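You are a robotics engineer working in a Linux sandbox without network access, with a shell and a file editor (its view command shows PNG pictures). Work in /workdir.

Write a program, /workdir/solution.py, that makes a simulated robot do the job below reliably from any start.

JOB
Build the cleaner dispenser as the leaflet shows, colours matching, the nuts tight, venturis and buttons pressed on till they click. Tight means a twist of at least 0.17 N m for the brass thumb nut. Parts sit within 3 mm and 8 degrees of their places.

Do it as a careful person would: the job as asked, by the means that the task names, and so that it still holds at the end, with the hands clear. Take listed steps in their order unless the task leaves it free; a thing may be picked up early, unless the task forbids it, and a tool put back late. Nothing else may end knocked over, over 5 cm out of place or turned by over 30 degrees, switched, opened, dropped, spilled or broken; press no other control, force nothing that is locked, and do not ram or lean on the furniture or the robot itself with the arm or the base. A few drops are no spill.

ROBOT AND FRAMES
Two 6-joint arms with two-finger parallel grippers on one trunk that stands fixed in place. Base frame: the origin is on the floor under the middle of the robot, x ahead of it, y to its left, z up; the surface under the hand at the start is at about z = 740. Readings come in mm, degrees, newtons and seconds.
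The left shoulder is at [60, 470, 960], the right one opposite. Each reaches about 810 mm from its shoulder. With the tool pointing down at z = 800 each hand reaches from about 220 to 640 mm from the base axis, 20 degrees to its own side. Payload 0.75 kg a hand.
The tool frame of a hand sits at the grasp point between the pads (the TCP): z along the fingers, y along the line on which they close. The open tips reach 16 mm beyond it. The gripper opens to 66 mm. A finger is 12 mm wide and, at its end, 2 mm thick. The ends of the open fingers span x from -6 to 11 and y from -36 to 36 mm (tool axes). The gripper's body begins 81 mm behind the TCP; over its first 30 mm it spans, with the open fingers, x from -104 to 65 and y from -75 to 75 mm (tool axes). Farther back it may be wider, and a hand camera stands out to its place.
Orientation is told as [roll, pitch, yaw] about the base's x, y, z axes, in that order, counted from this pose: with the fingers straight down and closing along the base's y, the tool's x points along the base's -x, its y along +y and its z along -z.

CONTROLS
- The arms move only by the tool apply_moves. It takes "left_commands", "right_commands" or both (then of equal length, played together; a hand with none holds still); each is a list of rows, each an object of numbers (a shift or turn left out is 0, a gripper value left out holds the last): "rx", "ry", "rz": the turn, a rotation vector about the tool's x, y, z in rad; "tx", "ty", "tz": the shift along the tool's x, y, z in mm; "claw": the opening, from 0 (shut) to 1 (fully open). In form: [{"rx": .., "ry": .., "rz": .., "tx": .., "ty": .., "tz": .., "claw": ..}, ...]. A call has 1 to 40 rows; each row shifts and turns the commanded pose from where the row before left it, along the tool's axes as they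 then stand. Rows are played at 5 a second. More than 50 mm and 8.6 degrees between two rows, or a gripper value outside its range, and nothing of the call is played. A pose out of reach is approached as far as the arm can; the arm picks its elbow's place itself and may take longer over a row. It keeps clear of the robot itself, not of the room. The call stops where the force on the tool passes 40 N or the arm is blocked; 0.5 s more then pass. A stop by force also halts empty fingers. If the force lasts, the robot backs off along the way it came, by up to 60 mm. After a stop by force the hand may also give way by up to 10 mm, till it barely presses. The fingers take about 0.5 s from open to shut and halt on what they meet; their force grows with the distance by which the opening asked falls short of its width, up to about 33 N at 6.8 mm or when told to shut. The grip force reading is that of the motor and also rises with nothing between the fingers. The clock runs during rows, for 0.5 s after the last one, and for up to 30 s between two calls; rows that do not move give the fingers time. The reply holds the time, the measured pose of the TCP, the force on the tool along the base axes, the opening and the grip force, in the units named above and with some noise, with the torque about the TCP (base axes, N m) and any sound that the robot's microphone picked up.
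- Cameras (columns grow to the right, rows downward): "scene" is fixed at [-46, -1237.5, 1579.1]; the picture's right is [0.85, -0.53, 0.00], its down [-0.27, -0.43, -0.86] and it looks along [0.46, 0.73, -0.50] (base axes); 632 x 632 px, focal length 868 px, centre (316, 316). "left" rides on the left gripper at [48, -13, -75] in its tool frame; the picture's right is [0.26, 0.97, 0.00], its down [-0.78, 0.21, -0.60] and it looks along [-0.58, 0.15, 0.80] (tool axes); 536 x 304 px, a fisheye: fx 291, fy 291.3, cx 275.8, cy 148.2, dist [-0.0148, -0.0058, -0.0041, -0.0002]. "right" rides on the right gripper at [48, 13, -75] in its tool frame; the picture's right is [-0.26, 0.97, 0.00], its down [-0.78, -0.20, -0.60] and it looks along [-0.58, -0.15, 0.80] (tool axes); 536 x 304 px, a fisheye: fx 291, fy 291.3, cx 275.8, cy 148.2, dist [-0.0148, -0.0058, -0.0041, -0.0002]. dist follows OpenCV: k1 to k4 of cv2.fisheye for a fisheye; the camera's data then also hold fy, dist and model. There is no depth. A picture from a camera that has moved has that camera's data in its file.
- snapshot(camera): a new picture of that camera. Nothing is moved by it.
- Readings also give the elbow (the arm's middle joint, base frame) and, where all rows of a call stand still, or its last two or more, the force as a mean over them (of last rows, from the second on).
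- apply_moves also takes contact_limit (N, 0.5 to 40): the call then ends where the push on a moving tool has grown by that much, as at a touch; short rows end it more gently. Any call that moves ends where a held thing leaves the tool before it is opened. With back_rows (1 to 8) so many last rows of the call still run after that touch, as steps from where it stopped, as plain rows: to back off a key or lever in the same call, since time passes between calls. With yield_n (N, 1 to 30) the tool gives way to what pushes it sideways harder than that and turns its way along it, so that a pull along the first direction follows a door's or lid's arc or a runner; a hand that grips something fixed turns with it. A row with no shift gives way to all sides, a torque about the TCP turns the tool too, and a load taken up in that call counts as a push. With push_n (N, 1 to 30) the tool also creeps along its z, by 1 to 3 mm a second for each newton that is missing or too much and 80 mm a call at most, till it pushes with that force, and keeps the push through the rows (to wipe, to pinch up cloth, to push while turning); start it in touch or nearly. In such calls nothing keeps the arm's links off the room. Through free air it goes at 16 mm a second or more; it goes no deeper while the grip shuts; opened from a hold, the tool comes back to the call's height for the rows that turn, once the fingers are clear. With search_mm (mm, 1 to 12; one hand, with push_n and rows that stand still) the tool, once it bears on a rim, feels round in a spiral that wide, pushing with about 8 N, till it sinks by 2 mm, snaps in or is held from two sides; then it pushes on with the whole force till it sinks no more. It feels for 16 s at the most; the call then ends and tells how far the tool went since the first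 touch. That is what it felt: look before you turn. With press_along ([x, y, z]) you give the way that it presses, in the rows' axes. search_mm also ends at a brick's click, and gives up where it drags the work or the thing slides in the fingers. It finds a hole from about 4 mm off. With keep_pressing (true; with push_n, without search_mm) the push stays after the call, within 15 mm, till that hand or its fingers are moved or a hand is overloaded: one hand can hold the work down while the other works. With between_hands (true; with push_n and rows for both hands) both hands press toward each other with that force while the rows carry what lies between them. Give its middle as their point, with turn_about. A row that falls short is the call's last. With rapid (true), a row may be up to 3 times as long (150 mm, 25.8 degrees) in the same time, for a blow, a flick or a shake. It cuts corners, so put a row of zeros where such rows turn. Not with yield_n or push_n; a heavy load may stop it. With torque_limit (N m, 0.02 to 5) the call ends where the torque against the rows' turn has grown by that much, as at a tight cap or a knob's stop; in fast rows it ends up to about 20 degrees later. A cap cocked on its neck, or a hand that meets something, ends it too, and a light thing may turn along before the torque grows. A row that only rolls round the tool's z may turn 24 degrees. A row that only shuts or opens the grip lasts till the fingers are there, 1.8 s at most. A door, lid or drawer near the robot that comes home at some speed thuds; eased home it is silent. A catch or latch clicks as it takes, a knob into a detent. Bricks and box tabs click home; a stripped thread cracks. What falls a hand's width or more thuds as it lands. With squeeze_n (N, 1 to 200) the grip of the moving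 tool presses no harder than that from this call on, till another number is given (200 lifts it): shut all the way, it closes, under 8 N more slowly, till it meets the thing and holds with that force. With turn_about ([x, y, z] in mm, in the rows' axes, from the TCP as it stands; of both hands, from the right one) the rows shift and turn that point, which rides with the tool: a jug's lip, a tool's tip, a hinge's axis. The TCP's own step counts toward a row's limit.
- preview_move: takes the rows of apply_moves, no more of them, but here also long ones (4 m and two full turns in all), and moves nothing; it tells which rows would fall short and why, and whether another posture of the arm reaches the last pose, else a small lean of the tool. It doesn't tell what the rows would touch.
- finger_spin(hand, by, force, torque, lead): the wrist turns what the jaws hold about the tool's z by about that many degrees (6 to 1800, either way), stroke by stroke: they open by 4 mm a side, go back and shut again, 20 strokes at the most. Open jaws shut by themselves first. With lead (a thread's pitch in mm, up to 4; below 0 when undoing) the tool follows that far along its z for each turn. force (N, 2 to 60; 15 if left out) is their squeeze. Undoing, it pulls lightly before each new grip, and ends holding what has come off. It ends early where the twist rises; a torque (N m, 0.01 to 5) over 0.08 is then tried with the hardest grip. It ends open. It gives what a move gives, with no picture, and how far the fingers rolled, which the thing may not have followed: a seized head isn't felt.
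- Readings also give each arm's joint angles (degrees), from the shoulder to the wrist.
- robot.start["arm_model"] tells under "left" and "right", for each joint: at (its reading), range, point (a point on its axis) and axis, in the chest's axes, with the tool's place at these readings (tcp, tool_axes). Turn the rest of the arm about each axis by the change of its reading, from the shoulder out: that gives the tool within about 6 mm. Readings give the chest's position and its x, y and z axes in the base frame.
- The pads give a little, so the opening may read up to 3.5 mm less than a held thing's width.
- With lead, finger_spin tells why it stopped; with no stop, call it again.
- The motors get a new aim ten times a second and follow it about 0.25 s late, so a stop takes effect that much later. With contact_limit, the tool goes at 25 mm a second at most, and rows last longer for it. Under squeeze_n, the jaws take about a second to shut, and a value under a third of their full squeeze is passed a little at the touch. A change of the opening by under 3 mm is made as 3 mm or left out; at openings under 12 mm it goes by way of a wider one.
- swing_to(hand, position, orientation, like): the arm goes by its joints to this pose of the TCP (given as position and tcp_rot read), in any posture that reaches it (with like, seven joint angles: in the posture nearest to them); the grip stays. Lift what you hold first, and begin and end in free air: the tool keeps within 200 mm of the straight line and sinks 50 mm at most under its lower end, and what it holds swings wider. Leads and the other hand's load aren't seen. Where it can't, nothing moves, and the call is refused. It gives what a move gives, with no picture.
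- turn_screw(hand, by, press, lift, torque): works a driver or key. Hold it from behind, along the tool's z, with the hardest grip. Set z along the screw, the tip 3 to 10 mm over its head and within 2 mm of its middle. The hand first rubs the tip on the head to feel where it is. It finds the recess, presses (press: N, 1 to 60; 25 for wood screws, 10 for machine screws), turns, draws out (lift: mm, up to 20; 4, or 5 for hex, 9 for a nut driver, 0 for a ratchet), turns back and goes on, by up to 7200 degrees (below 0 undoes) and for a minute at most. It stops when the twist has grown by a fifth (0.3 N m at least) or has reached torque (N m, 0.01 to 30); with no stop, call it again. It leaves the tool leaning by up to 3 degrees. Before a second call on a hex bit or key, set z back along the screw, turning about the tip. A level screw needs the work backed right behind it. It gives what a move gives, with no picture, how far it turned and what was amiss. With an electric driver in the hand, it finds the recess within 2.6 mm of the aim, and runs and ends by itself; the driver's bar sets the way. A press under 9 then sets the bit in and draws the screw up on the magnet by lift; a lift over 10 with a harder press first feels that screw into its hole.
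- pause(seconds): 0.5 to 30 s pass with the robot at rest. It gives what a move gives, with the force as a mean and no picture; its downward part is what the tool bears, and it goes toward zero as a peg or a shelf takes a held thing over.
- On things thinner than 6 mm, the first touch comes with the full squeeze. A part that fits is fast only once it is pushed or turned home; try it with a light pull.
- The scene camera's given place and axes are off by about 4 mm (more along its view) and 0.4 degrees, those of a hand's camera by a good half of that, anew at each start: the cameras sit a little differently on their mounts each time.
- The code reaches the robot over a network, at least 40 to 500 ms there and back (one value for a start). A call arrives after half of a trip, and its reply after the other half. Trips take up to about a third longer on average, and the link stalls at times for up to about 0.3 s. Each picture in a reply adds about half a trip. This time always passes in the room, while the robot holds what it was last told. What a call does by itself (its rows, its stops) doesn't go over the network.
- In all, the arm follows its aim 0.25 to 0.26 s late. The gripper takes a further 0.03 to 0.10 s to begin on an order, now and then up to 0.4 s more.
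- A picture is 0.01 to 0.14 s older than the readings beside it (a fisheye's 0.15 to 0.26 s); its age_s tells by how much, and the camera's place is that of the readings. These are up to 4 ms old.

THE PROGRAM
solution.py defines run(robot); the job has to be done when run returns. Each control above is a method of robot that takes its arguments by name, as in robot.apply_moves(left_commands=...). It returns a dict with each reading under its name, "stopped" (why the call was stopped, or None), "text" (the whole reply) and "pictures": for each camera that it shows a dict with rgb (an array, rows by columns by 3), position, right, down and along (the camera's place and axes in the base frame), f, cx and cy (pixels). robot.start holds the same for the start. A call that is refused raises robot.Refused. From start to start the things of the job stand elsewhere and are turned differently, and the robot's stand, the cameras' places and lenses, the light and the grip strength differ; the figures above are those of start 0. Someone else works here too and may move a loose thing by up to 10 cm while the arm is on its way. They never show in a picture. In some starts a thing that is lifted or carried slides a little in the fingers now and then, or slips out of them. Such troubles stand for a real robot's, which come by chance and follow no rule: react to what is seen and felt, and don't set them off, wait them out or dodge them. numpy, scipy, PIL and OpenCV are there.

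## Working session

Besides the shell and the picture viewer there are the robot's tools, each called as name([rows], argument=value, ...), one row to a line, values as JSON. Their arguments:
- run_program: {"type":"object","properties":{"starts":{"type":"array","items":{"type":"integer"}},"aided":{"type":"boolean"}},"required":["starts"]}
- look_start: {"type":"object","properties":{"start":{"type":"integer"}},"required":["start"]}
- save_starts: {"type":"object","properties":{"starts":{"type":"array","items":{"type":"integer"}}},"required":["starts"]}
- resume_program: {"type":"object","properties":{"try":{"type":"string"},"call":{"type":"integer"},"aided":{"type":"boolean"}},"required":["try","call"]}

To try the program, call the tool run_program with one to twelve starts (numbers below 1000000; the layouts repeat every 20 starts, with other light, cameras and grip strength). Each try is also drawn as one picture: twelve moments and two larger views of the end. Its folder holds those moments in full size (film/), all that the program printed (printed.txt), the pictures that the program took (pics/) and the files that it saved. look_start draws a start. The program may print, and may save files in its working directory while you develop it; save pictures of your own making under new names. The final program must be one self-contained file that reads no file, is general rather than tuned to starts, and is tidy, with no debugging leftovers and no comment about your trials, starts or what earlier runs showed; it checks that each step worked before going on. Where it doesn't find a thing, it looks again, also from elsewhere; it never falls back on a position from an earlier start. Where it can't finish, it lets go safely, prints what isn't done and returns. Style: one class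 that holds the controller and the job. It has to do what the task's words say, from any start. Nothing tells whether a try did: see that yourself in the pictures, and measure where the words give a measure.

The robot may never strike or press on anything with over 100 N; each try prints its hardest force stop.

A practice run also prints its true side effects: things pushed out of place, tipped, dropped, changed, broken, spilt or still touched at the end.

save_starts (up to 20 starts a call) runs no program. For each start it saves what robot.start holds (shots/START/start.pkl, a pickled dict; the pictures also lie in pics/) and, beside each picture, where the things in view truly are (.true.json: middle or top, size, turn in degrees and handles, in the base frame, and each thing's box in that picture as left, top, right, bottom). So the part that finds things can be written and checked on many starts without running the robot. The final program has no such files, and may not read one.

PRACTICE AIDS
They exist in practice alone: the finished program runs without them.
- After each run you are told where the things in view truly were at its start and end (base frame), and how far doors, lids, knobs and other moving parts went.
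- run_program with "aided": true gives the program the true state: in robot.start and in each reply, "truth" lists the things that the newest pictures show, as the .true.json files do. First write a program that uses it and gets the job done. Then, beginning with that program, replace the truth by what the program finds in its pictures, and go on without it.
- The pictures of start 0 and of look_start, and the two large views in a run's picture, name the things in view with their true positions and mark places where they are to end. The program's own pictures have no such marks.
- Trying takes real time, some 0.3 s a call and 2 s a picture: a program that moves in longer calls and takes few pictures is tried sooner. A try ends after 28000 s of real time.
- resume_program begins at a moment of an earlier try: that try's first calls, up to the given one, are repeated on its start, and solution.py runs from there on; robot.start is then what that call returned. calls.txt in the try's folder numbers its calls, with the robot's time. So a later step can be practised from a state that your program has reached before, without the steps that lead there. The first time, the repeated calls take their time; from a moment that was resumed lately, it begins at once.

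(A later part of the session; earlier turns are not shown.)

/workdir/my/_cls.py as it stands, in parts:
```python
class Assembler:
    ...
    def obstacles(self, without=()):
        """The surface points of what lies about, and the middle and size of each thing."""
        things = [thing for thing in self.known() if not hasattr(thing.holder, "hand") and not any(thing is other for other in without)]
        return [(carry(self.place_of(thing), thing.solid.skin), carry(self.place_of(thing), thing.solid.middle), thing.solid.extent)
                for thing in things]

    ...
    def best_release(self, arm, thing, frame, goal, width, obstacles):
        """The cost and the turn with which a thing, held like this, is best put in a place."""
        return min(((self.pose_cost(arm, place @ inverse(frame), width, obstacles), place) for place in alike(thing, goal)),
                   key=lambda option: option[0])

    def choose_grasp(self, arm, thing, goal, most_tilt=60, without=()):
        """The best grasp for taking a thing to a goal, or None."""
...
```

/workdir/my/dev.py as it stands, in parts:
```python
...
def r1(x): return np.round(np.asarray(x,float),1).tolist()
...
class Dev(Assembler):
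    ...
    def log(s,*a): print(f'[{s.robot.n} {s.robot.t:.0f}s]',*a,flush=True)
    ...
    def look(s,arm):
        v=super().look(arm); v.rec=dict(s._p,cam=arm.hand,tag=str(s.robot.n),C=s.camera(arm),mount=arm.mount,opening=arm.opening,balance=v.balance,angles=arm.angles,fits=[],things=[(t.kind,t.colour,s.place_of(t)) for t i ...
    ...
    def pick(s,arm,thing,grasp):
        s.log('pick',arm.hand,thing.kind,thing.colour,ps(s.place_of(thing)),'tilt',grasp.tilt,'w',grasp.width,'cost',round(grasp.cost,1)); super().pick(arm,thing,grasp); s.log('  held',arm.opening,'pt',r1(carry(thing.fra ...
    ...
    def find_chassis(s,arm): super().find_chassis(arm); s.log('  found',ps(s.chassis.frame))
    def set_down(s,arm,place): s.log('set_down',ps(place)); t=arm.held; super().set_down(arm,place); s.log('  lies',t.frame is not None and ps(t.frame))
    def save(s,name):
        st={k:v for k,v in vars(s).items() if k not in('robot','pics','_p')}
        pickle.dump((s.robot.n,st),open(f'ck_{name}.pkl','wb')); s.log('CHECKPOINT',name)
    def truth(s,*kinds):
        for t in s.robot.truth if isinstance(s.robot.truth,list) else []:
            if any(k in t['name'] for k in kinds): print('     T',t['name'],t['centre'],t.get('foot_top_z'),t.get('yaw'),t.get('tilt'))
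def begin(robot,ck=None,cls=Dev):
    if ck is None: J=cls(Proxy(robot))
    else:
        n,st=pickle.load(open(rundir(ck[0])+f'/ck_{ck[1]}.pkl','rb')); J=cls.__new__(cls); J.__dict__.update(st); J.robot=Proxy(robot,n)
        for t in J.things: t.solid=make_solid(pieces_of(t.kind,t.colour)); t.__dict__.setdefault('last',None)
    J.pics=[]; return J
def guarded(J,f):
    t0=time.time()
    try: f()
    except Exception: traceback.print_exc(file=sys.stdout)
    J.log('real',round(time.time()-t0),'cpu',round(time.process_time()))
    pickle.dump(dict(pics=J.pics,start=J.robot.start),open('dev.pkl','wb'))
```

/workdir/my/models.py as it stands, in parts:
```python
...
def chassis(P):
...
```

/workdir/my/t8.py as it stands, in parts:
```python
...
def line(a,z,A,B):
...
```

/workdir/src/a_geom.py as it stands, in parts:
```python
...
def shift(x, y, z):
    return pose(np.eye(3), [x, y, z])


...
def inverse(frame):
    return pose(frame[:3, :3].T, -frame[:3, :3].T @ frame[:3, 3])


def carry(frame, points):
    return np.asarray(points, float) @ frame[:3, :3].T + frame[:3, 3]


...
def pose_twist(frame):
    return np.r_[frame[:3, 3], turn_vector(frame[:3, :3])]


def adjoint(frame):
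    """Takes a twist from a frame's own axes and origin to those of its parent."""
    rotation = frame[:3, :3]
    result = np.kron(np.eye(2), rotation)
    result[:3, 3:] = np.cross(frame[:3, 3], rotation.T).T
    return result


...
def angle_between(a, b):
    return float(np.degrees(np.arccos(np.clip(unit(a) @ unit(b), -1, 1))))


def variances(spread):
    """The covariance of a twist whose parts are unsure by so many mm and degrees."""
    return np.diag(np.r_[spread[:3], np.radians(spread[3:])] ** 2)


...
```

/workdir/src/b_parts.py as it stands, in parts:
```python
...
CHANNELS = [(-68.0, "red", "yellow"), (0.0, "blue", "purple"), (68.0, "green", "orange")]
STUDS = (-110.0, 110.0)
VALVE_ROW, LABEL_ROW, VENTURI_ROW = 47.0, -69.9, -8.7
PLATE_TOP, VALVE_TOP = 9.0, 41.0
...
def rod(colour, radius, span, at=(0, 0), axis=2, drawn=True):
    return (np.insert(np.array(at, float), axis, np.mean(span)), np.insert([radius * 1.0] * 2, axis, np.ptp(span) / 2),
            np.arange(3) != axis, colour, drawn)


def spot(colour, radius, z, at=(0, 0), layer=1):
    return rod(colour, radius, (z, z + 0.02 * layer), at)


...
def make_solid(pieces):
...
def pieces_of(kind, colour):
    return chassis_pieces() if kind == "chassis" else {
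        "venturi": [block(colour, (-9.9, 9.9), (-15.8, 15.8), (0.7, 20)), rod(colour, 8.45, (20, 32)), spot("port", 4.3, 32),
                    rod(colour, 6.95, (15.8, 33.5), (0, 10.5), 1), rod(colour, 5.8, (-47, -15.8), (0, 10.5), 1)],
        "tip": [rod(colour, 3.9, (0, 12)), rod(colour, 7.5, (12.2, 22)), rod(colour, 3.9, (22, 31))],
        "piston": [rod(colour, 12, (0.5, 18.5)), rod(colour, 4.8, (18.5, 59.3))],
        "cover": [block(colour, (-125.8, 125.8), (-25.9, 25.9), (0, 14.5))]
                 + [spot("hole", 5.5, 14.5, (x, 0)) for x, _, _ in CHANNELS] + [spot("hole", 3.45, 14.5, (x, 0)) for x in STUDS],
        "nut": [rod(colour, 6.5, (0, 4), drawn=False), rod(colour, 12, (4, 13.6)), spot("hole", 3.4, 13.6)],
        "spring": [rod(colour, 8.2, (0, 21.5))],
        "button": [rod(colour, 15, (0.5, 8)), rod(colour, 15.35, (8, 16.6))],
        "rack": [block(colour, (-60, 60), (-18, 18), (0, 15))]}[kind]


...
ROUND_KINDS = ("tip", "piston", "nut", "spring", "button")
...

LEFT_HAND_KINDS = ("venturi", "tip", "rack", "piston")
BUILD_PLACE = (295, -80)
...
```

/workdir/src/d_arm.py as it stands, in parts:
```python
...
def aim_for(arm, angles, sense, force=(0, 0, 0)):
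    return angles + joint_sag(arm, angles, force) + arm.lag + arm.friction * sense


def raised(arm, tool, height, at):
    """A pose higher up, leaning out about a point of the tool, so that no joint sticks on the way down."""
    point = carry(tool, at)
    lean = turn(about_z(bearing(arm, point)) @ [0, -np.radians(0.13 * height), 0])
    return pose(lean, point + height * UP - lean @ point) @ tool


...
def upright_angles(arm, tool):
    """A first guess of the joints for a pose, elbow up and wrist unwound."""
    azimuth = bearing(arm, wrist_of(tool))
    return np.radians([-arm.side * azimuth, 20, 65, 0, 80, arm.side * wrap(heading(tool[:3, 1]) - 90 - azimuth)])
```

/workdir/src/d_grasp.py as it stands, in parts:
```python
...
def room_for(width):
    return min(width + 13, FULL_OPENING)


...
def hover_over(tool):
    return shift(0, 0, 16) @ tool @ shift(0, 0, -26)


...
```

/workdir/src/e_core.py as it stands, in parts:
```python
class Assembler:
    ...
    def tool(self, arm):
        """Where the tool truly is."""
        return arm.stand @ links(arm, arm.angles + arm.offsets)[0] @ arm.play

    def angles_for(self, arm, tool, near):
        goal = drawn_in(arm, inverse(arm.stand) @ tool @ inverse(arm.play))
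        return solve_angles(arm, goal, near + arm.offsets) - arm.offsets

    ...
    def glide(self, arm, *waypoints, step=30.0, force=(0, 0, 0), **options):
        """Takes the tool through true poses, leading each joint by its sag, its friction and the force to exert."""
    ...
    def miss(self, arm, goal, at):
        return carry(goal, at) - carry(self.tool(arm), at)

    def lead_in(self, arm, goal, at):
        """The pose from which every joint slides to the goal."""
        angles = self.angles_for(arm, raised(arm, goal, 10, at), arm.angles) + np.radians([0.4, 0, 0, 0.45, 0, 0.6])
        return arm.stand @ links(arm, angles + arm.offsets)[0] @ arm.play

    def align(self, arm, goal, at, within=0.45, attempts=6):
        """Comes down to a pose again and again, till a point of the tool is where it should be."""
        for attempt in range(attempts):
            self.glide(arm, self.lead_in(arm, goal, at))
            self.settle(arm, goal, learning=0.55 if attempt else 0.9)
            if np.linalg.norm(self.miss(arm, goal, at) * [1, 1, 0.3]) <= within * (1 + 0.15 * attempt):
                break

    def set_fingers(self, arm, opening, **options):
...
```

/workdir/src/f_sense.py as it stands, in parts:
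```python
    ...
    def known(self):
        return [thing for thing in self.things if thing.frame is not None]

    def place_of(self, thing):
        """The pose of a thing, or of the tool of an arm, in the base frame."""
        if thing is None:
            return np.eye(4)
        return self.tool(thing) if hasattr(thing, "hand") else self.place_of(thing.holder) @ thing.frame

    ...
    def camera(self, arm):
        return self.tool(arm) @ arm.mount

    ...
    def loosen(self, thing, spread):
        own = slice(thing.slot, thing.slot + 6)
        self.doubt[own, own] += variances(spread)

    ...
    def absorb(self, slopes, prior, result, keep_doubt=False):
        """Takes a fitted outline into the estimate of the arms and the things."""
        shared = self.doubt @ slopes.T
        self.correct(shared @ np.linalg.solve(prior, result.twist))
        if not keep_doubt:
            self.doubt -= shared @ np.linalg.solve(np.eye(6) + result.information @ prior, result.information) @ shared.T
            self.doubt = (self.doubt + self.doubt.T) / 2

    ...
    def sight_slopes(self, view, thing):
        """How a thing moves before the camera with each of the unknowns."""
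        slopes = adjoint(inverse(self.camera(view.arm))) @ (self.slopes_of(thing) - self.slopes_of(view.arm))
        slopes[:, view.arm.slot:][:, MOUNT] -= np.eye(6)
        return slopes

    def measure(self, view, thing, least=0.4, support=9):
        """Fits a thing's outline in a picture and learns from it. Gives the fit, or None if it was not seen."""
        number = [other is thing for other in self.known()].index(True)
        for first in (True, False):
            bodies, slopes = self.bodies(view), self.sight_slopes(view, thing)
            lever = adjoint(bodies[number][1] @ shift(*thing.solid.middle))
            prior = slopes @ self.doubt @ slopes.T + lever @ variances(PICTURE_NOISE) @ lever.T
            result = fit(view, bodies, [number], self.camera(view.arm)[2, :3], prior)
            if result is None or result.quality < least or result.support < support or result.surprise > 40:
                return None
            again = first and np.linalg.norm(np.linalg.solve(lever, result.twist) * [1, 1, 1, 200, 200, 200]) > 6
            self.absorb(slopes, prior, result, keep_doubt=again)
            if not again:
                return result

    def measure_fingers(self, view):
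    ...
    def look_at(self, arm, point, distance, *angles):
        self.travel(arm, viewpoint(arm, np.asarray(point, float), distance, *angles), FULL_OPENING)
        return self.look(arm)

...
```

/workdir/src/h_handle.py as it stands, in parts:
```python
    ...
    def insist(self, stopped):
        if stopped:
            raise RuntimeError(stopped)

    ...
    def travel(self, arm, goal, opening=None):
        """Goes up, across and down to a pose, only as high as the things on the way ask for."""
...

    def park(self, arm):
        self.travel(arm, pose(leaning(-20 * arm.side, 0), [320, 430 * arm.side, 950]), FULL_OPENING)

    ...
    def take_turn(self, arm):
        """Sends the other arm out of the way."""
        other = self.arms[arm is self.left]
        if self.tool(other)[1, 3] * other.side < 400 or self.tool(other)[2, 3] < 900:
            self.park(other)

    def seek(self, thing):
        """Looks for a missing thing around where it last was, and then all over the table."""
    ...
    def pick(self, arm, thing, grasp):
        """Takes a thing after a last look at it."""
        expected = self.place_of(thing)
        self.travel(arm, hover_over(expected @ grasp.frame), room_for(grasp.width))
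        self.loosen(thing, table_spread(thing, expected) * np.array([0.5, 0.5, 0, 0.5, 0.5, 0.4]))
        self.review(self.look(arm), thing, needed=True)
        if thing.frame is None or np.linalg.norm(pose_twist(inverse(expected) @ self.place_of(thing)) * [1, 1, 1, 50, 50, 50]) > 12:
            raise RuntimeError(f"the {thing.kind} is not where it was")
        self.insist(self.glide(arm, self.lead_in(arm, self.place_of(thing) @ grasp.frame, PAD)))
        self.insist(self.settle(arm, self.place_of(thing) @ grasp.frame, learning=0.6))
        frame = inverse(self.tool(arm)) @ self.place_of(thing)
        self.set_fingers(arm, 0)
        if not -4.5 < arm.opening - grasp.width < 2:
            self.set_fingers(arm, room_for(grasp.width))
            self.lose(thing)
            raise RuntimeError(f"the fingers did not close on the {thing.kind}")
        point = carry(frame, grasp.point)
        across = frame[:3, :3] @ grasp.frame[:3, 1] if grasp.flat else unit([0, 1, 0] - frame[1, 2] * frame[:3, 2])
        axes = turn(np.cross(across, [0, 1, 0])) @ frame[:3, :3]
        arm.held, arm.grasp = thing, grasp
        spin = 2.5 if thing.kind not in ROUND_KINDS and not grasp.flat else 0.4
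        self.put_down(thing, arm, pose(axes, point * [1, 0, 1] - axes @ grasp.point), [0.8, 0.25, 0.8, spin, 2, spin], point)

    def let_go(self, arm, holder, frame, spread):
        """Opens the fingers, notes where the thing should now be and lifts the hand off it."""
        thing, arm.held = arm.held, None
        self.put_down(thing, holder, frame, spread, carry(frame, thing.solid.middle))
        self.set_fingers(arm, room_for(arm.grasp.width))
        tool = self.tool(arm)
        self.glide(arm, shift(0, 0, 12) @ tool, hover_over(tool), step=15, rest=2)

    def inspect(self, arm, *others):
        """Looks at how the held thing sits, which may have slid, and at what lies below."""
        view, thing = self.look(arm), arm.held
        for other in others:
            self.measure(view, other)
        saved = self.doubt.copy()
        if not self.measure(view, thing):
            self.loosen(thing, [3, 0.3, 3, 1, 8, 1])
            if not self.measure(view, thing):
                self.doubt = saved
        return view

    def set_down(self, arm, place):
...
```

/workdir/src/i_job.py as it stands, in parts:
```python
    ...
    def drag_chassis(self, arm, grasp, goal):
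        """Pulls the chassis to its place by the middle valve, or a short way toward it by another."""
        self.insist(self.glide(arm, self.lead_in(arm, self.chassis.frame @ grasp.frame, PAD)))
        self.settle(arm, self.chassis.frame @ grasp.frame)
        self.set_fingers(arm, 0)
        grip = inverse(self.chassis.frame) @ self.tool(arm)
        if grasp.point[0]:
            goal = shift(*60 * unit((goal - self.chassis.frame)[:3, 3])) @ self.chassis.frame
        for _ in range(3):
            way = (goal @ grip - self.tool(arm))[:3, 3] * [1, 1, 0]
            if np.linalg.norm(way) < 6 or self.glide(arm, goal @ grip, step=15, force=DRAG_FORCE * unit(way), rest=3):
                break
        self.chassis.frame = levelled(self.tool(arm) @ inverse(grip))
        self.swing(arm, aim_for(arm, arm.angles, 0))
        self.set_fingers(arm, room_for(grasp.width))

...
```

```bash
cd /workdir; grep -v "  see " runs/024_start4/printed.txt | cut -c1-220; grep "  see " runs/024_start4/printed.txt | head -24 | cut -c1-150; cd my; python3 view.py 24 "[0,1,2,10,11,12,13,14,24,25]" 5 1.5 crop
```

```text
[244 0s] pick left tip yellow [711.0, 253.2, 742.8, -0.0, 0.0] tilt 28 w 15 cost 11.9
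[250 449s]   held 13.5 pt [4.7, 0.0, 12.1]
[250 449s] CHECKPOINT tip
[252 455s] hover [-2.1, 1.0, 9.1, -3.7, -1.9]
[261 468s] OFF (-2.5, 0) aligned [-2.8, 0.4, 2.2, -0.3, -0.0] seen [-3.0, 0.6, 2.4, -0.1, 0.0] in [-2.2, -1.2, -0.7, 0.3, 0.2]
[268 477s] OFF (2.5, 0) aligned [2.1, 0.3, 3.0, -0.4, 0.3] seen [2.1, 0.4, 3.0, -0.1, 0.2] in [4.2, -1.2, -0.6, 0.1, -0.2]
[281 495s] OFF (0, 2) aligned [0.2, 2.6, 3.1, -0.2, -0.1] seen [0.1, 2.8, 3.2, -0.1, -0.0] in [1.3, 0.4, -1.2, 0.2, 0.1]
[291 508s] OFF (-1.5, 0) aligned [-1.9, 0.2, 3.0, -0.5, 0.0] seen [-1.9, 0.2, 3.0, -0.5, 0.0] in [-0.0, -1.7, -2.0, 0.2, -0.1]
[301 522s] OFF (1.5, 0) aligned [1.7, 0.6, 3.0, -0.4, -0.1] seen [1.5, 0.9, 2.9, -0.3, -0.0] in [1.5, -1.2, -2.8, 0.1, 0.3]
[308 532s] OFF (0, -1.2) aligned [-0.2, -0.7, 2.9, -0.5, 0.3] seen [-0.2, -0.9, 2.9, -0.5, 0.3] in [0.9, -1.3, -3.6, 0.5, -0.0]
[315 541s] OFF (0.8, 0) aligned [0.6, 0.1, 3.4, -0.6, -0.3] seen [0.7, 0.2, 3.5, -0.6, -0.4] in [1.1, -1.0, -3.1, 0.5, 0.1]
[331 562s] OFF (-0.8, 0) aligned [-1.0, 0.3, 3.2, -0.3, -0.3] seen [-1.1, 0.4, 3.2, -0.3, -0.3] in [-0.1, -1.1, -2.1, 0.1, 0.0]
[341 576s] OFF (0, 0) aligned [-0.3, 0.1, 2.4, -0.1, -0.2] seen [-0.4, 0.2, 2.4, -0.1, -0.2] in [0.4, -0.9, -2.3, 0.2, -0.1]
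[353 592s] in [1.1, -0.9, -2.4, 0.1, 0.1]
[354 595s] down [1.2, -1.1, -10.1, -0.7, -0.1] [0.7, -1.8, 2.5]
[355 595s] seen [1.1, -1.1, -10.1, -0.6, -0.1]
[357 598s] F 4 [1.0, -1.2, -11.1, -0.1, 0.1] [-1.5, 2.2, 3.1]
[359 601s] F 8 [1.0, -0.9, -11.1, 0.0, -0.3] [6.1, -10.4, 1.2]
[364 608s] end [0.5, -0.7, -12.2, 0.9, -0.4]
     T dispenser chassis [293.0, -60.0, 771.0] [740.0, 803.0] -84.0 0
     T yellow metering tip [276.0, -1.0, 785.0] [769.0, 800.0] 46.0 0
     T purple metering tip [693.0, 336.0, 758.0] [743.0, 774.0] 99.0 0
     T orange metering tip [699.0, 296.0, 758.0] [743.0, 774.0] 99.0 0
     T venturi [283.0, -137.0, 764.0] [748.0, 780.0] -84.0 0
     T venturi [269.0, -2.0, 764.0] [748.0, 780.0] -84.0 0
     T venturi [276.0, -65.0, 768.0] [740.0, 795.0] -102.0 52
[364 608s] pick left piston red [562.9, 238.4, 740.0, -0.0, 0.0] tilt 0 w 9.6 cost 0.0
[370 621s]   held 8.7 pt [3.1, 0.0, 15.1]
[370 621s] CHECKPOINT piston
[372 626s] hover [0.4, 0.2, 12.2, -1.8, -1.2]
[393 655s] OFF (-2.5, 0) aligned [-1.1, 0.4, 3.0, -0.1, -0.3] seen [-1.2, 0.4, 3.2, -0.2, -0.5] in [-0.9, -0.1, -3.3, 0.3, -0.2]
[415 685s] OFF (2.5, 0) aligned [3.6, 0.9, 2.9, -0.2, -0.4] seen [3.6, 0.9, 3.0, -0.3, -0.4] in [3.9, -0.2, -0.8, 0.4, 0.1]
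[422 694s] OFF (0, 2) aligned [0.2, 2.1, 2.6, -0.2, -0.4] seen [0.3, 2.1, 2.8, -0.3, -0.4] in [-0.2, 0.6, -3.5, 0.2, 0.3]
[429 704s] OFF (-1.5, 0) aligned [-1.2, 0.2, 3.6, -0.4, -0.4] seen [-1.2, 0.0, 3.5, -0.3, -0.4] in [-1.0, -0.1, -3.2, 0.4, 0.3]
[439 717s] OFF (1.5, 0) aligned [1.3, 0.3, 3.1, -0.3, -0.0] seen [1.3, 0.3, 3.0, -0.3, -0.1] in [1.2, 0.0, -2.9, 0.3, 0.4]
[458 743s] OFF (0, -1.2) aligned [-0.2, -1.4, 3.1, -0.4, -0.4] seen [-0.0, -1.5, 3.1, -0.4, -0.4] in [0.1, -1.0, -2.8, 0.3, 0.1]
[465 752s] OFF (0.8, 0) aligned [0.6, 0.1, 2.9, -0.3, -0.3] seen [0.4, 0.0, 2.9, -0.4, -0.3] in [0.5, 0.0, -3.5, 0.2, 0.1]
[475 765s] OFF (-0.8, 0) aligned [-1.1, 0.3, 2.8, -0.5, 0.2] seen [-1.2, 0.1, 2.8, -0.5, 0.2] in [-0.6, -0.1, -3.7, 0.5, 0.1]
[482 775s] OFF (0, 0) aligned [-0.3, 0.0, 3.0, -0.6, -0.1] seen [-0.1, 0.1, 3.1, -0.6, -0.1] in [0.3, 0.0, -3.6, 0.4, 0.2]
[488 783s] in [-0.4, -0.2, -3.9, 0.5, 0.4]
[489 786s] down [0.5, -0.7, -20.5, 0.0, -0.1] [-0.4, 1.0, 14.8]
[490 786s] seen [0.3, -0.6, -20.6, 0.0, -0.0]
[492 789s] F 4 [0.2, -0.8, -20.7, -0.3, -0.1] [-3.5, 7.4, 16.7]
[494 792s] F 8 [0.3, -0.8, -20.7, -0.4, -0.2] [-1.1, 2.7, 22.1]
[499 799s] end [0.0, -0.6, -20.5, -0.3, -0.1]
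     T dispenser chassis [293.0, -60.0, 771.0] [740.0, 803.0] -84.0 0
     T red piston [331.0, 4.0, 790.0] [760.0, 820.0] 96.0 0
     T blue piston [611.0, 349.0, 770.0] [740.0, 800.0] 93.0 0
     T green piston [618.0, 216.0, 770.0] [740.0, 800.0] 65.0 0
     T venturi [283.0, -137.0, 764.0] [748.0, 780.0] -84.0 0
     T venturi [269.0, -2.0, 764.0] [748.0, 780.0] -84.0 0
     T venturi [276.0, -65.0, 768.0] [740.0, 795.0] -102.0 52
[499 799s] CHECKPOINT end
[499 799s] real 377 cpu 13
[246 442s]   see 0 tip yellow (0.71, 48, 0.5) d(tool) [0.5, 0.9, -0.8]
[252 455s]   see 1 chassis steel (0.72, 371, 0.2) d(tool) [0.0, -0.0, 0.0]
[252 455s]   see 1 venturi white (0.78, 93, 1.1) d(tool) [-0.1, -0.4, -0.1]
[252 455s]   see 1 tip yellow (0.58, 43, 0.2) d(tool) [-0.3, 0.2, 0.9]
[259 465s]   see 2 chassis steel (0.72, 383, 0.3) d(tool) [-0.1, 0.1, 0.1]
[259 465s]   see 2 venturi white (0.68, 86, 0.3) d(tool) [-0.0, -0.0, 0.0]
[259 465s]   see 2 tip yellow (0.54, 39, 0.1) d(tool) [0.1, -0.0, -0.2]
[266 474s]   see 3 chassis steel (0.72, 381, 0.2) d(tool) [0.0, -0.0, 0.0]
[266 474s]   see 3 venturi white (0.72, 90, 0.2) d(tool) [-0.0, -0.0, -0.0]
[266 474s]   see 3 tip yellow (0.55, 42, 0.3) d(tool) [0.1, -0.0, -0.1]
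[279 492s]   see 4 chassis steel (0.72, 392, 0.2) d(tool) [-0.0, 0.1, 0.1]
[279 492s]   see 4 venturi white (0.74, 94, 0.0) d(tool) [-0.0, -0.0, -0.0]
[279 492s]   see 4 tip yellow (0.52, 37, 0.6) d(tool) [0.1, -0.0, -0.1]
[289 505s]   see 5 chassis steel (0.72, 391, 0.2) d(tool) [0.1, -0.0, -0.1]
[289 505s]   see 5 venturi white (0.71, 88, 0.1) d(tool) [-0.0, 0.0, -0.0]
[289 505s]   see 5 tip yellow (0.48, 36, 0.2) d(tool) [0.0, -0.0, -0.1]
[299 519s]   see 6 chassis steel (0.73, 381, 0.6) d(tool) [-0.2, 0.0, 0.0]
[299 519s]   see 6 venturi white (0.74, 92, 0.1) d(tool) [-0.0, -0.0, -0.0]
[299 519s]   see 6 tip yellow (0.52, 38, 0.2) d(tool) [0.0, -0.0, -0.1]
[306 528s]   see 7 chassis steel (0.73, 400, 0.8) d(tool) [0.2, 0.0, -0.1]
[306 528s]   see 7 venturi white (0.7, 88, 0.1) d(tool) [0.0, 0.0, -0.0]
[306 528s]   see 7 tip yellow (0.46, 34, 0.1) d(tool) [0.0, -0.0, -0.1]
[313 538s]   see 8 chassis steel (0.73, 386, 0.2) d(tool) [-0.0, -0.0, 0.1]
[313 538s]   see 8 venturi white (0.72, 88, 0.2) d(tool) [-0.0, -0.1, -0.0]
```

View /workdir/my/a.png

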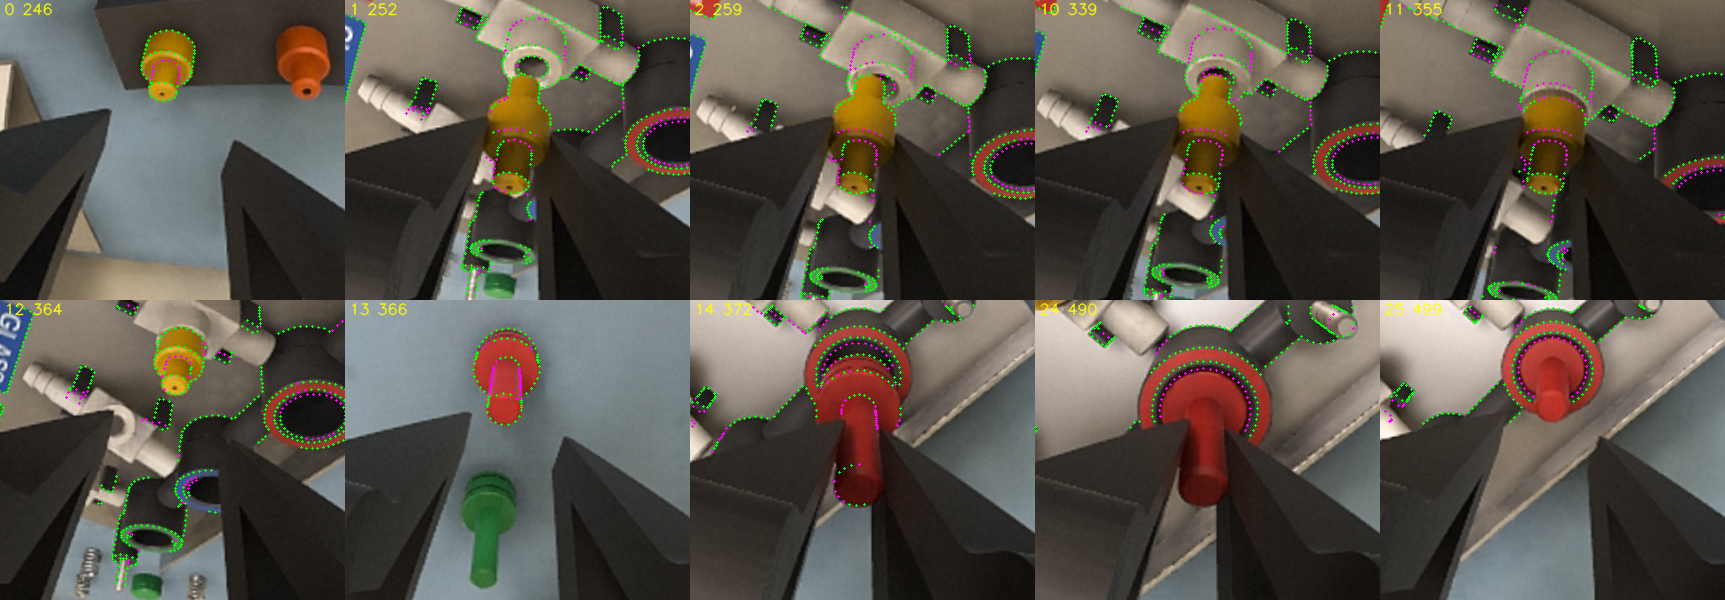

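```bash
cd /workdir
python3 - <<'E'
def sub(p,a,b):
    s=open(p).read(); assert s.count(a)==1,(p,a,s.count(a)); open(p,'w').write(s.replace(a,b))
sub('src/b_parts.py','47.0, -69.9, -8.7','47.0, -69.9, -9.1')
sub('src/b_parts.py','''        "cover": [block''','''        "seated piston": [spot(colour, 11.5, 21.1), rod(colour, 4.8, (21.1, 59.3))],
        "cover": [block''')
sub('src/b_parts.py','''LEFT_HAND_KINDS =''','''# How high each part sits on the chassis, and how high it is when it first meets what takes it.
SEATS = {"venturi": (8, 23.5), "tip": (29, 40), "piston": (20, 41), "cover": (33, 71), "nut": (47, 60),
         "spring": (47.5, 79.5), "button": (68, 79.5)}
TRIAL_SHIFTS = [(0, 0), (0, 0), (0, -0.9), (0, 0.9), (1.3, 0), (-1.3, 0), (0, -1.7), (0, 1.7)]
PRESSING_FORCES = (10, 18, 25, 30, 34, 37)
LEFT_HAND_KINDS =''')
sub('src/f_sense.py','''    def measure(self, view, thing, least=0.4, support=9):
        """Fits a thing's outline in a picture and learns from it. Gives the fit, or None if it was not seen."""
        number = [other is thing for other in self.known()].index(True)
        for first in (True, False):
            bodies, slopes = self.bodies(view), self.sight_slopes(view, thing)
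            lever = adjoint(bodies[number][1] @ shift(*thing.solid.middle))
            prior = slopes @ self.doubt @ slopes.T + lever @ variances(PICTURE_NOISE) @ lever.T
            result = fit(view, bodies, [number], self.camera(view.arm)[2, :3], prior)
            if result is None or result.quality < least or result.support < support or result.surprise > 40:
                return None
            again = first and np.linalg.norm(np.linalg.solve(lever, result.twist) * [1, 1, 1, 200, 200, 200]) > 6
            self.absorb(slopes, prior, result, keep_doubt=again)
            if not again:
                return result
''','''    def match(self, view, thing):
        """Fits a thing's outline in a picture, near where it is thought to be."""
        number = [other is thing for other in self.known()].index(True)
        bodies, slopes = self.bodies(view), self.sight_slopes(view, thing)
        lever = adjoint(bodies[number][1] @ shift(*thing.solid.middle))
        prior = slopes @ self.doubt @ slopes.T + lever @ variances(PICTURE_NOISE) @ lever.T
        result = fit(view, bodies, [number], self.camera(view.arm)[2, :3], prior)
        if result is None or result.surprise > 40:
            return None
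        result.slopes, result.prior = slopes, prior
        result.moved = np.linalg.norm(np.linalg.solve(lever, result.twist) * [1, 1, 1, 200, 200, 200])
        return result

    def measure(self, view, thing, least=0.4, support=9):
        """Learns from a thing's outline in a picture. Gives the fit, or None if it was not seen."""
        for first in (True, False):
            result = self.match(view, thing)
            if result is None or result.quality < least or result.support < support:
                return None
            again = first and result.moved > 6
            self.absorb(result.slopes, result.prior, result, keep_doubt=again)
            if not again:
                return result

    def remeasure(self, view, thing, spread):
        """Measures a thing that may have shifted by about so much; it is taken to have only where that fits better."""
        stayed, doubt = self.match(view, thing), self.doubt.copy()
        self.loosen(thing, spread)
        shifted = self.match(view, thing)
        if shifted is None or shifted.quality < (1.15 * stayed.quality + 0.02 if stayed else 0.4):
            self.doubt = doubt
        return self.measure(view, thing)
''')
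sub('src/f_sense.py','distance, *angles), FULL_OPENING)','distance, *angles), None if arm.held else FULL_OPENING)')
sub('src/e_core.py','''    def align(self, arm, goal, at, within=0.45, attempts=6):
        """Comes down to a pose again and again, till a point of the tool is where it should be."""
        for attempt in range(attempts):
            self.glide(arm, self.lead_in(arm, goal, at))
            self.settle(arm, goal, learning=0.55 if attempt else 0.9)
            if np.linalg.norm(self.miss(arm, goal, at) * [1, 1, 0.3]) <= within * (1 + 0.15 * attempt):
                break
''','''    def align(self, arm, goal, at, within):
        """Comes down to a pose again and again, till a point of the tool is where it should be."""
        for attempt in range(6):
            self.insist(self.glide(arm, self.lead_in(arm, goal, at)))
            self.insist(self.settle(arm, goal, learning=0.5))
            if np.linalg.norm(self.miss(arm, goal, at) * [1, 1, 0.5]) <= within * (1 + 0.15 * attempt):
                break

    def relax(self, arm):
        """Takes all push off the tool."""
        self.swing(arm, aim_for(arm, arm.angles, 0))
''')
sub('src/h_handle.py','''    def park(self, arm):''','''    def approach(self, arm, goal, at, opening=None):
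        """Travels to a pose in free air, and learns there how the joints lag."""
        self.travel(arm, self.lead_in(arm, goal, at), opening)
        self.insist(self.settle(arm, goal, learning=0.85))

    def park(self, arm):''')
sub('src/e_core.py','''        angles = self.angles_for(arm, raised(arm, goal, 10, at), arm.angles) + np''','''        angles = self.angles_for(arm, raised(arm, goal, 10, at), upright_angles(arm, goal)) + np''')
sub('src/h_handle.py','self.travel(arm, hover_over(expected @ grasp.frame), room_for(grasp.width))','self.approach(arm, hover_over(expected @ grasp.frame), PAD, room_for(grasp.width))')
sub('src/h_handle.py','''        self.insist(self.glide(arm, self.lead_in(arm, self.place_of(thing) @ grasp.frame, PAD)))
        self.insist(self.settle(arm, self.place_of(thing) @ grasp.frame, learning=0.6))
''','''        self.align(arm, self.place_of(thing) @ grasp.frame, PAD, 0.8 if thing.kind == "nut" else 1.5)
''')
sub('src/h_handle.py','''    def inspect(self, arm, *others):
        """Looks at how the held thing sits, which may have slid, and at what lies below."""
        view, thing = self.look(arm), arm.held
        for other in others:
            self.measure(view, other)
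        saved = self.doubt.copy()
        if not self.measure(view, thing):
            self.loosen(thing, [3, 0.3, 3, 1, 8, 1])
            if not self.measure(view, thing):
                self.doubt = saved
        return view
''','''    def inspect(self, arm):
        """Looks at how the held thing sits, which may have slid."""
        view = self.look(arm)
        self.remeasure(view, arm.held, [3, 0.3, 3, 1, 8, 1])
        return view
''')
sub('src/i_job.py','''        self.swing(arm, aim_for(arm, arm.angles, 0))
        self.set_fingers''','''        self.relax(arm)
        self.set_fingers''')
sub('src/i_job.py','''            self.swing(arm, aim_for(arm, arm.angles, 0))
''','''            self.relax(arm)
''')
E
cat > src/j_fit.py <<'E'

    # ------------------------------------------------------------ fitting

    def off_seat(self, thing, seat):
        """Where a thing is, counted from its seat on the chassis."""
        return inverse(self.chassis.frame @ seat) @ self.place_of(thing)

    def over_seat(self, arm, seat, height):
        """The pose of the tool with the held thing so high over its seat."""
        thing = arm.held
        level = min(height, SEATS["cover"][1] - 4 - seat[2, 3] if thing is self.cover else 0)
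        return raised(arm, self.chassis.frame @ seat @ shift(0, 0, level) @ inverse(thing.frame), height - level, thing.frame[:3, 3])

    def check_chassis(self, view):
        if not self.remeasure(view, self.chassis, [6, 6, 0, 0, 0, 2]):
            self.find_chassis(view.arm)
            raise RuntimeError("the chassis has moved")

    def offer(self, arm, seat, sinks=2.5):
        """Lets the held thing down, feeling around if need be, till it has entered its place. Gives the seat, turned to suit."""
        thing = arm.held
        entry = SEATS[thing.kind][1] - seat[2, 3]
        seat = inverse(self.chassis.frame) @ self.best_release(
            arm, thing, thing.frame, self.chassis.frame @ seat, arm.grasp.width, self.obstacles())[1]
        self.approach(arm, self.over_seat(arm, seat, entry + 9), thing.frame[:3, 3])
        for aside in TRIAL_SHIFTS:
            self.check_chassis(self.inspect(arm))
            trial = shift(*aside, 0) @ seat
            self.align(arm, self.over_seat(arm, trial, entry + 3), thing.frame[:3, 3], 0.7)
            self.insist(self.settle(arm, self.over_seat(arm, trial, entry - 6)))
            if self.off_seat(thing, seat)[2, 3] < entry - sinks:
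                return seat
            self.glide(arm, shift(0, 0, 10) @ self.tool(arm), step=6)
        raise RuntimeError(f"the {thing.kind} does not enter its place")

    def lower(self, arm, seat, clearance=0.0):
        """Lets the held thing down to its seat, shaking it where it catches."""
        for aside in ((0, 0), (2, 0), (-2, 0), (0, 3), (0, -3), (0, 0)):
            self.insist(self.settle(arm, self.over_seat(arm, shift(*aside, 0) @ seat, clearance - 1.5)))
            if self.off_seat(arm.held, seat)[2, 3] < clearance + 2:
                return
        raise RuntimeError(f"the {arm.held.kind} does not go down")

    def press_home(self, arm):
        """Presses the held thing down, harder and harder, till it clicks."""
        for force in PRESSING_FORCES:
            if self.has_clicked() or self.swing(arm, aim_for(arm, arm.angles, 0, -force * UP)):
                break
        self.relax(arm)
        if not self.has_clicked():
            raise RuntimeError(f"the {arm.held.kind} has not clicked")

    def has_clicked(self):
        return any(word in line for line in self.heard.splitlines() if line.startswith("heard") for word in ("snap", "click"))

    def leave_seated(self, arm, seat):
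        """Lets go of a thing on its seat and looks whether it sits there."""
        thing = arm.held
        self.relax(arm)
        self.let_go(arm, self.chassis, seat, [0.7, 0.7, 0.5, 1, 1, 0.1 if thing.kind in ROUND_KINDS else 1])
        if thing.kind == "piston":
            thing.solid = make_solid(pieces_of("seated piston", thing.colour))
        view = self.look(arm)
        self.measure(view, self.chassis)
        seen, off = self.remeasure(view, thing, [2, 2, 5, 6, 6, 0]), self.off_seat(thing, seat)
        if not seen or np.linalg.norm(off[:3, 3]) > 2.5 or angle_between(off[:3, 2], UP) > 6:
            raise RuntimeError(f"the {thing.kind} does not sit in its place")
        thing.fitted = True

    def fetch(self, arm, kind, colour, seat):
        """Takes up the handiest loose part of a kind."""
        if arm.held:
            return
        self.take_turn(arm)
        loose = [thing for thing in self.things if thing.kind == kind and colour in (None, thing.colour) and not thing.fitted]
        for thing in loose:
            self.seek(thing)
        options = [(thing, self.choose_grasp(arm, thing, self.chassis.frame @ seat, 0 if kind == "nut" else 60)) for thing in loose]
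        thing, grasp = min(options, key=lambda option: option[1].cost if option[1] else np.inf)
        if grasp is None:
            raise RuntimeError(f"no way to take the {kind}")
        self.pick(arm, thing, grasp)

    def seat_for(self, kind, x):
        if kind == "tip":
            venturi = min((thing for thing in self.things if thing.kind == "venturi"), key=lambda thing: abs(thing.frame[0, 3] - x))
            return shift(*carry(venturi.frame, [0, 0, 32])[:2], SEATS[kind][0])
        return shift(x, VENTURI_ROW if kind == "venturi" else VALVE_ROW, SEATS[kind][0])

    def install(self, kind, colour, x):
        arm, seat = self.left if kind in LEFT_HAND_KINDS else self.right, self.seat_for(kind, x)
        self.fetch(arm, kind, colour, seat)
        self.heard = ""
        seat = self.offer(arm, seat)
        self.lower(arm, seat)
        if kind in ("venturi", "button"):
            self.press_home(arm)
        self.leave_seated(arm, seat)
E
python3 - <<'E'
p='/workdir/my/dev.py'; s=open(p).read()
s=s.replace('''    def save(s,name):''','''    _seat=None
    def rel(s,t):
        o=s.off_seat(t,s._seat); q=s._seat[:3,:3]
        return r1(np.r_[q@o[:3,3],np.degrees(q@pose_twist(o)[3:])])
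    def over_seat(s,arm,seat,h):
        if s._seat is None or abs(s._seat[2,3]-seat[2,3])>.1 or np.linalg.norm((s._seat-seat)[:2,3])>6 or np.abs(s._seat-seat)[:3,:3].max()>.01: s._seat=seat
        return super().over_seat(arm,seat,h)
    def settle(s,arm,goal,learning=0.0,force=(0,0,0)):
        r=super().settle(arm,goal,learning,force)
        if s.verbose>1: s.log('    settle miss',r1(-s.miss(arm,goal,PAD)),*(('rel',s.rel(arm.held)) if arm.held and s._seat is not None else ()))
        return r
    def swing(s,arm,aim):
        r=super().swing(arm,aim)
        if s._pressing: s.log('    press',s.rel(arm.held),s.robot.last[arm.hand+'_contact_force'])
        return r
    _pressing=False
    def press_home(s,arm):
        s._pressing=True
        try: super().press_home(arm)
        finally: s._pressing=False
    def leave_seated(s,arm,seat):
        t=arm.held; s._seat=seat; s.log('  leaving',s.rel(t))
        try: super().leave_seated(arm,seat)
        finally: s.log('  left',t.kind,t.colour,t.frame is not None and s.rel(t)); s._seat=None
    def save(s,name):''')
s=s.replace("for t in J.things: t.solid=make_solid(pieces_of(t.kind,t.colour));","for t in J.things: t.solid=make_solid(pieces_of('seated piston' if t.kind=='piston' and t.fitted else t.kind,t.colour));")
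s=s.replace("for t in s.robot.truth if","for t in s.robot.truth if")
open(p,'w').write(s)
E
cat > solution.py <<'E'
import sys; sys.path.insert(0,'/workdir/my')
from dev import *
def run(robot):
    J=begin(robot,(21,'drawn')); J.verbose=2
    def f():
        for x,c,tip in CHANNELS: J.install('venturi',None,x)
        J.truth('venturi'); J.save('venturis')
        for x,c,tip in CHANNELS: J.install('tip',tip,x)
        J.truth('tip'); J.save('tips')
        for x,c,tip in CHANNELS: J.install('piston',c,x)
        J.truth('piston'); J.save('pistons')
    guarded(J,f)
E
cd my; python3 -c "import dev"
```

```text
(no output)
```

resume_program(try="021_start4", call=91, aided=true)

```text
start 4: the program ran to its end; ended at 430 s after 150 calls; force stops 0; side effects: mix venturi is still touched; picture: runs/025_start4/film.png
truly, at the start (base frame, mm): dispenser chassis middle [520.0, -13.0, 771.0], turned -81.0 degrees; red piston middle [558.0, 241.0, 770.0], turned 121.0 degrees; yellow metering tip middle [705.0, 256.0, 758.0], turned 99.0 degrees; return spring middle [463.0, -244.0, 751.0], turned 70.0 degrees; blue piston middle [611.0, 349.0, 770.0], turned 93.0 degrees; purple metering tip middle [693.0, 335.0, 758.0], turned 99.0 degrees; return spring middle [376.0, -225.0, 751.0], turned 54.0 degrees; green piston middle [618.0, 216.0, 770.0], turned 65.0 degrees; orange metering tip middle [699.0, 296.0, 758.0], turned 99.0 degrees; return spring middle [384.0, -339.0, 751.0], turned 129.0 degrees; valve cover middle [693.0, -371.0, 747.0], turned -82.0 degrees; venturi middle [359.0, 134.0, 756.0], turned -51.0 degrees; red push button middle [510.0, -384.0, 749.0], turned 101.0 degrees; venturi middle [462.0, 236.0, 756.0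], turned -111.0 degrees; blue push button middle [597.0, -285.0, 749.0], turned 76.0 degrees; venturi middle [503.0, 306.0, 756.0], turned -84.0 degrees
truly, at the end (base frame, mm): dispenser chassis middle [293.0, -60.0, 771.0], turned -84.0 degrees; red piston middle [558.0, 241.0, 770.0], turned 121.0 degrees; yellow metering tip middle [705.0, 256.0, 758.0], turned 99.0 degrees; return spring middle [463.0, -244.0, 751.0], turned 70.0 degrees; blue piston middle [611.0, 349.0, 770.0], turned 93.0 degrees; purple metering tip middle [693.0, 335.0, 758.0], turned 99.0 degrees; return spring middle [362.0, -269.0, 751.0], turned 54.0 degrees; green piston middle [618.0, 216.0, 770.0], turned 65.0 degrees; orange metering tip middle [699.0, 296.0, 758.0], turned 99.0 degrees; return spring middle [384.0, -339.0, 751.0], turned 129.0 degrees; valve cover middle [693.0, -371.0, 747.0], turned -82.0 degrees; venturi middle [283.0, -136.0, 766.0], turned -84.0 degrees; red push button middle [510.0, -384.0, 749.0], turned 101.0 degrees; venturi middle [269.0, -2.0, 764.0], turned -84.0 degrees; blue push button middle [597.0, -285.0, 749.0], turned 76.0 degrees; venturi middle [276.0, -70.0, 764.0], turned -83.0 degrees
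1, 8.7]
[197 364s] swing_to | None | heard: snap
[198 366s]     press [0.0, -0.2, 0.8, -0.9, -0.7, 0.7] [1.3, -0.7, 13.9]
[200 368s]     press [0.1, -0.3, 0.7, -0.9, -0.8, 0.7] [1.9, -5.2, -1.2]
[200 368s]   leaving [0.1, -0.3, 0.7, -0.9, -0.8, 0.7]
[205 375s]   see 7 chassis steel (0.7, 264, 0.2) d(tool) [0.0, -0.1, 0.1]
[205 375s]   see 7 venturi white (0.74, 88, 0.6) d(tool) [-0.4, -0.0, 0.1]
[205 375s]   left venturi white [-0.0, 0.4, -0.1, 0.2, -0.1, 0.5]
[205 375s] pick left venturi white [368.9, 135.5, 740.0, -50.6, 0.0] tilt 20 w 17 cost 10.1
[208 383s]     settle miss [-0.6, 0.1, -3.0]
[209 383s]   see 8 venturi white (0.71, 115, 0.4) d(tool) [-0.2, -0.2, 0.2]
[212 388s]     settle miss [-0.6, 0.9, -1.1]
[213 390s]   held 15.2 pt [2.3, 0.0, 11.4]
[216 398s]     settle miss [1.2, -1.1, 5.4] rel [1.5, 1.1, 29.9, 0.9, -3.7, -0.0]
[217 398s]   see 9 venturi white (0.61, 76, 0.0) d(tool) [-0.0, 0.0, 0.5]
[217 398s]   see 9 chassis steel (0.68, 262, 0.5) d(tool) [0.1, 0.2, -0.3]
[220 403s]     settle miss [-1.5, -0.8, 1.6] rel [0.7, -1.8, 20.1, 0.2, -2.4, 0.2]
[223 407s]     settle miss [0.4, -0.3, 0.5] rel [0.4, 0.4, 19.0, 0.9, -2.5, -0.2]
[225 410s]     settle miss [0.5, -0.5, 1.0] rel [0.6, 0.3, 10.5, 0.1, -1.4, 0.1]
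[227 412s]     settle miss [0.5, -0.3, 2.8] rel [0.6, 0.5, 1.3, -0.1, -0.6, 0.1]
[229 415s]     press [0.3, 0.3, 1.1, -0.5, -0.6, 0.3] [4.6, -10.7, 7.3]
[231 417s]     press [0.1, 0.1, 0.9, -0.7, -0.6, 0.9] [5.1, -14.2, 12.6]
[233 420s]     press [-0.8, -0.1, 0.7, -1.4, -0.4, 1.4] [4.5, -7.7, 19.2]
[235 422s]     press [-3.4, -1.2, -0.3, -1.9, 0.2, 1.7] [2.5, -7.3, 21.7]
[237 424s]     press [-3.9, -1.5, -0.3, -2.2, 0.3, 2.0] [0.5, 0.8, 23.4]
[239 427s]     press [-4.3, -2.1, -0.4, -2.4, 0.4, 2.1] [3.4, -9.2, 26.2]
[241 430s]     press [-3.8, -1.6, -0.0, -2.5, 0.1, 2.1] [3.4, -8.0, 0.1]
Traceback (most recent call last):
  File "/workdir/my/dev.py", line 77, in guarded
    try: f()
         ~^^
  File "solution.py", line 6, in f
    for x,c,tip in CHANNELS: J.install('venturi',None,x)
                             ~~~~~~~~~^^^^^^^^^^^^^^^^^^
  File "/workdir/my/_cls.py", line 762, in install
    self.press_home(arm)
    ~~~~~~~~~~~~~~~^^^^^
  File "/workdir/my/dev.py", line 57, in press_home
    try: super().press_home(arm)
         ~~~~~~~~~~~~~~~~~~^^^^^
  File "/workdir/my/_cls.py", line 716, in press_home
    raise RuntimeError(f"the {arm.held.kind} has not clicked")
RuntimeError: the venturi has not clicked
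[241 430s] real 169 cpu 8
```

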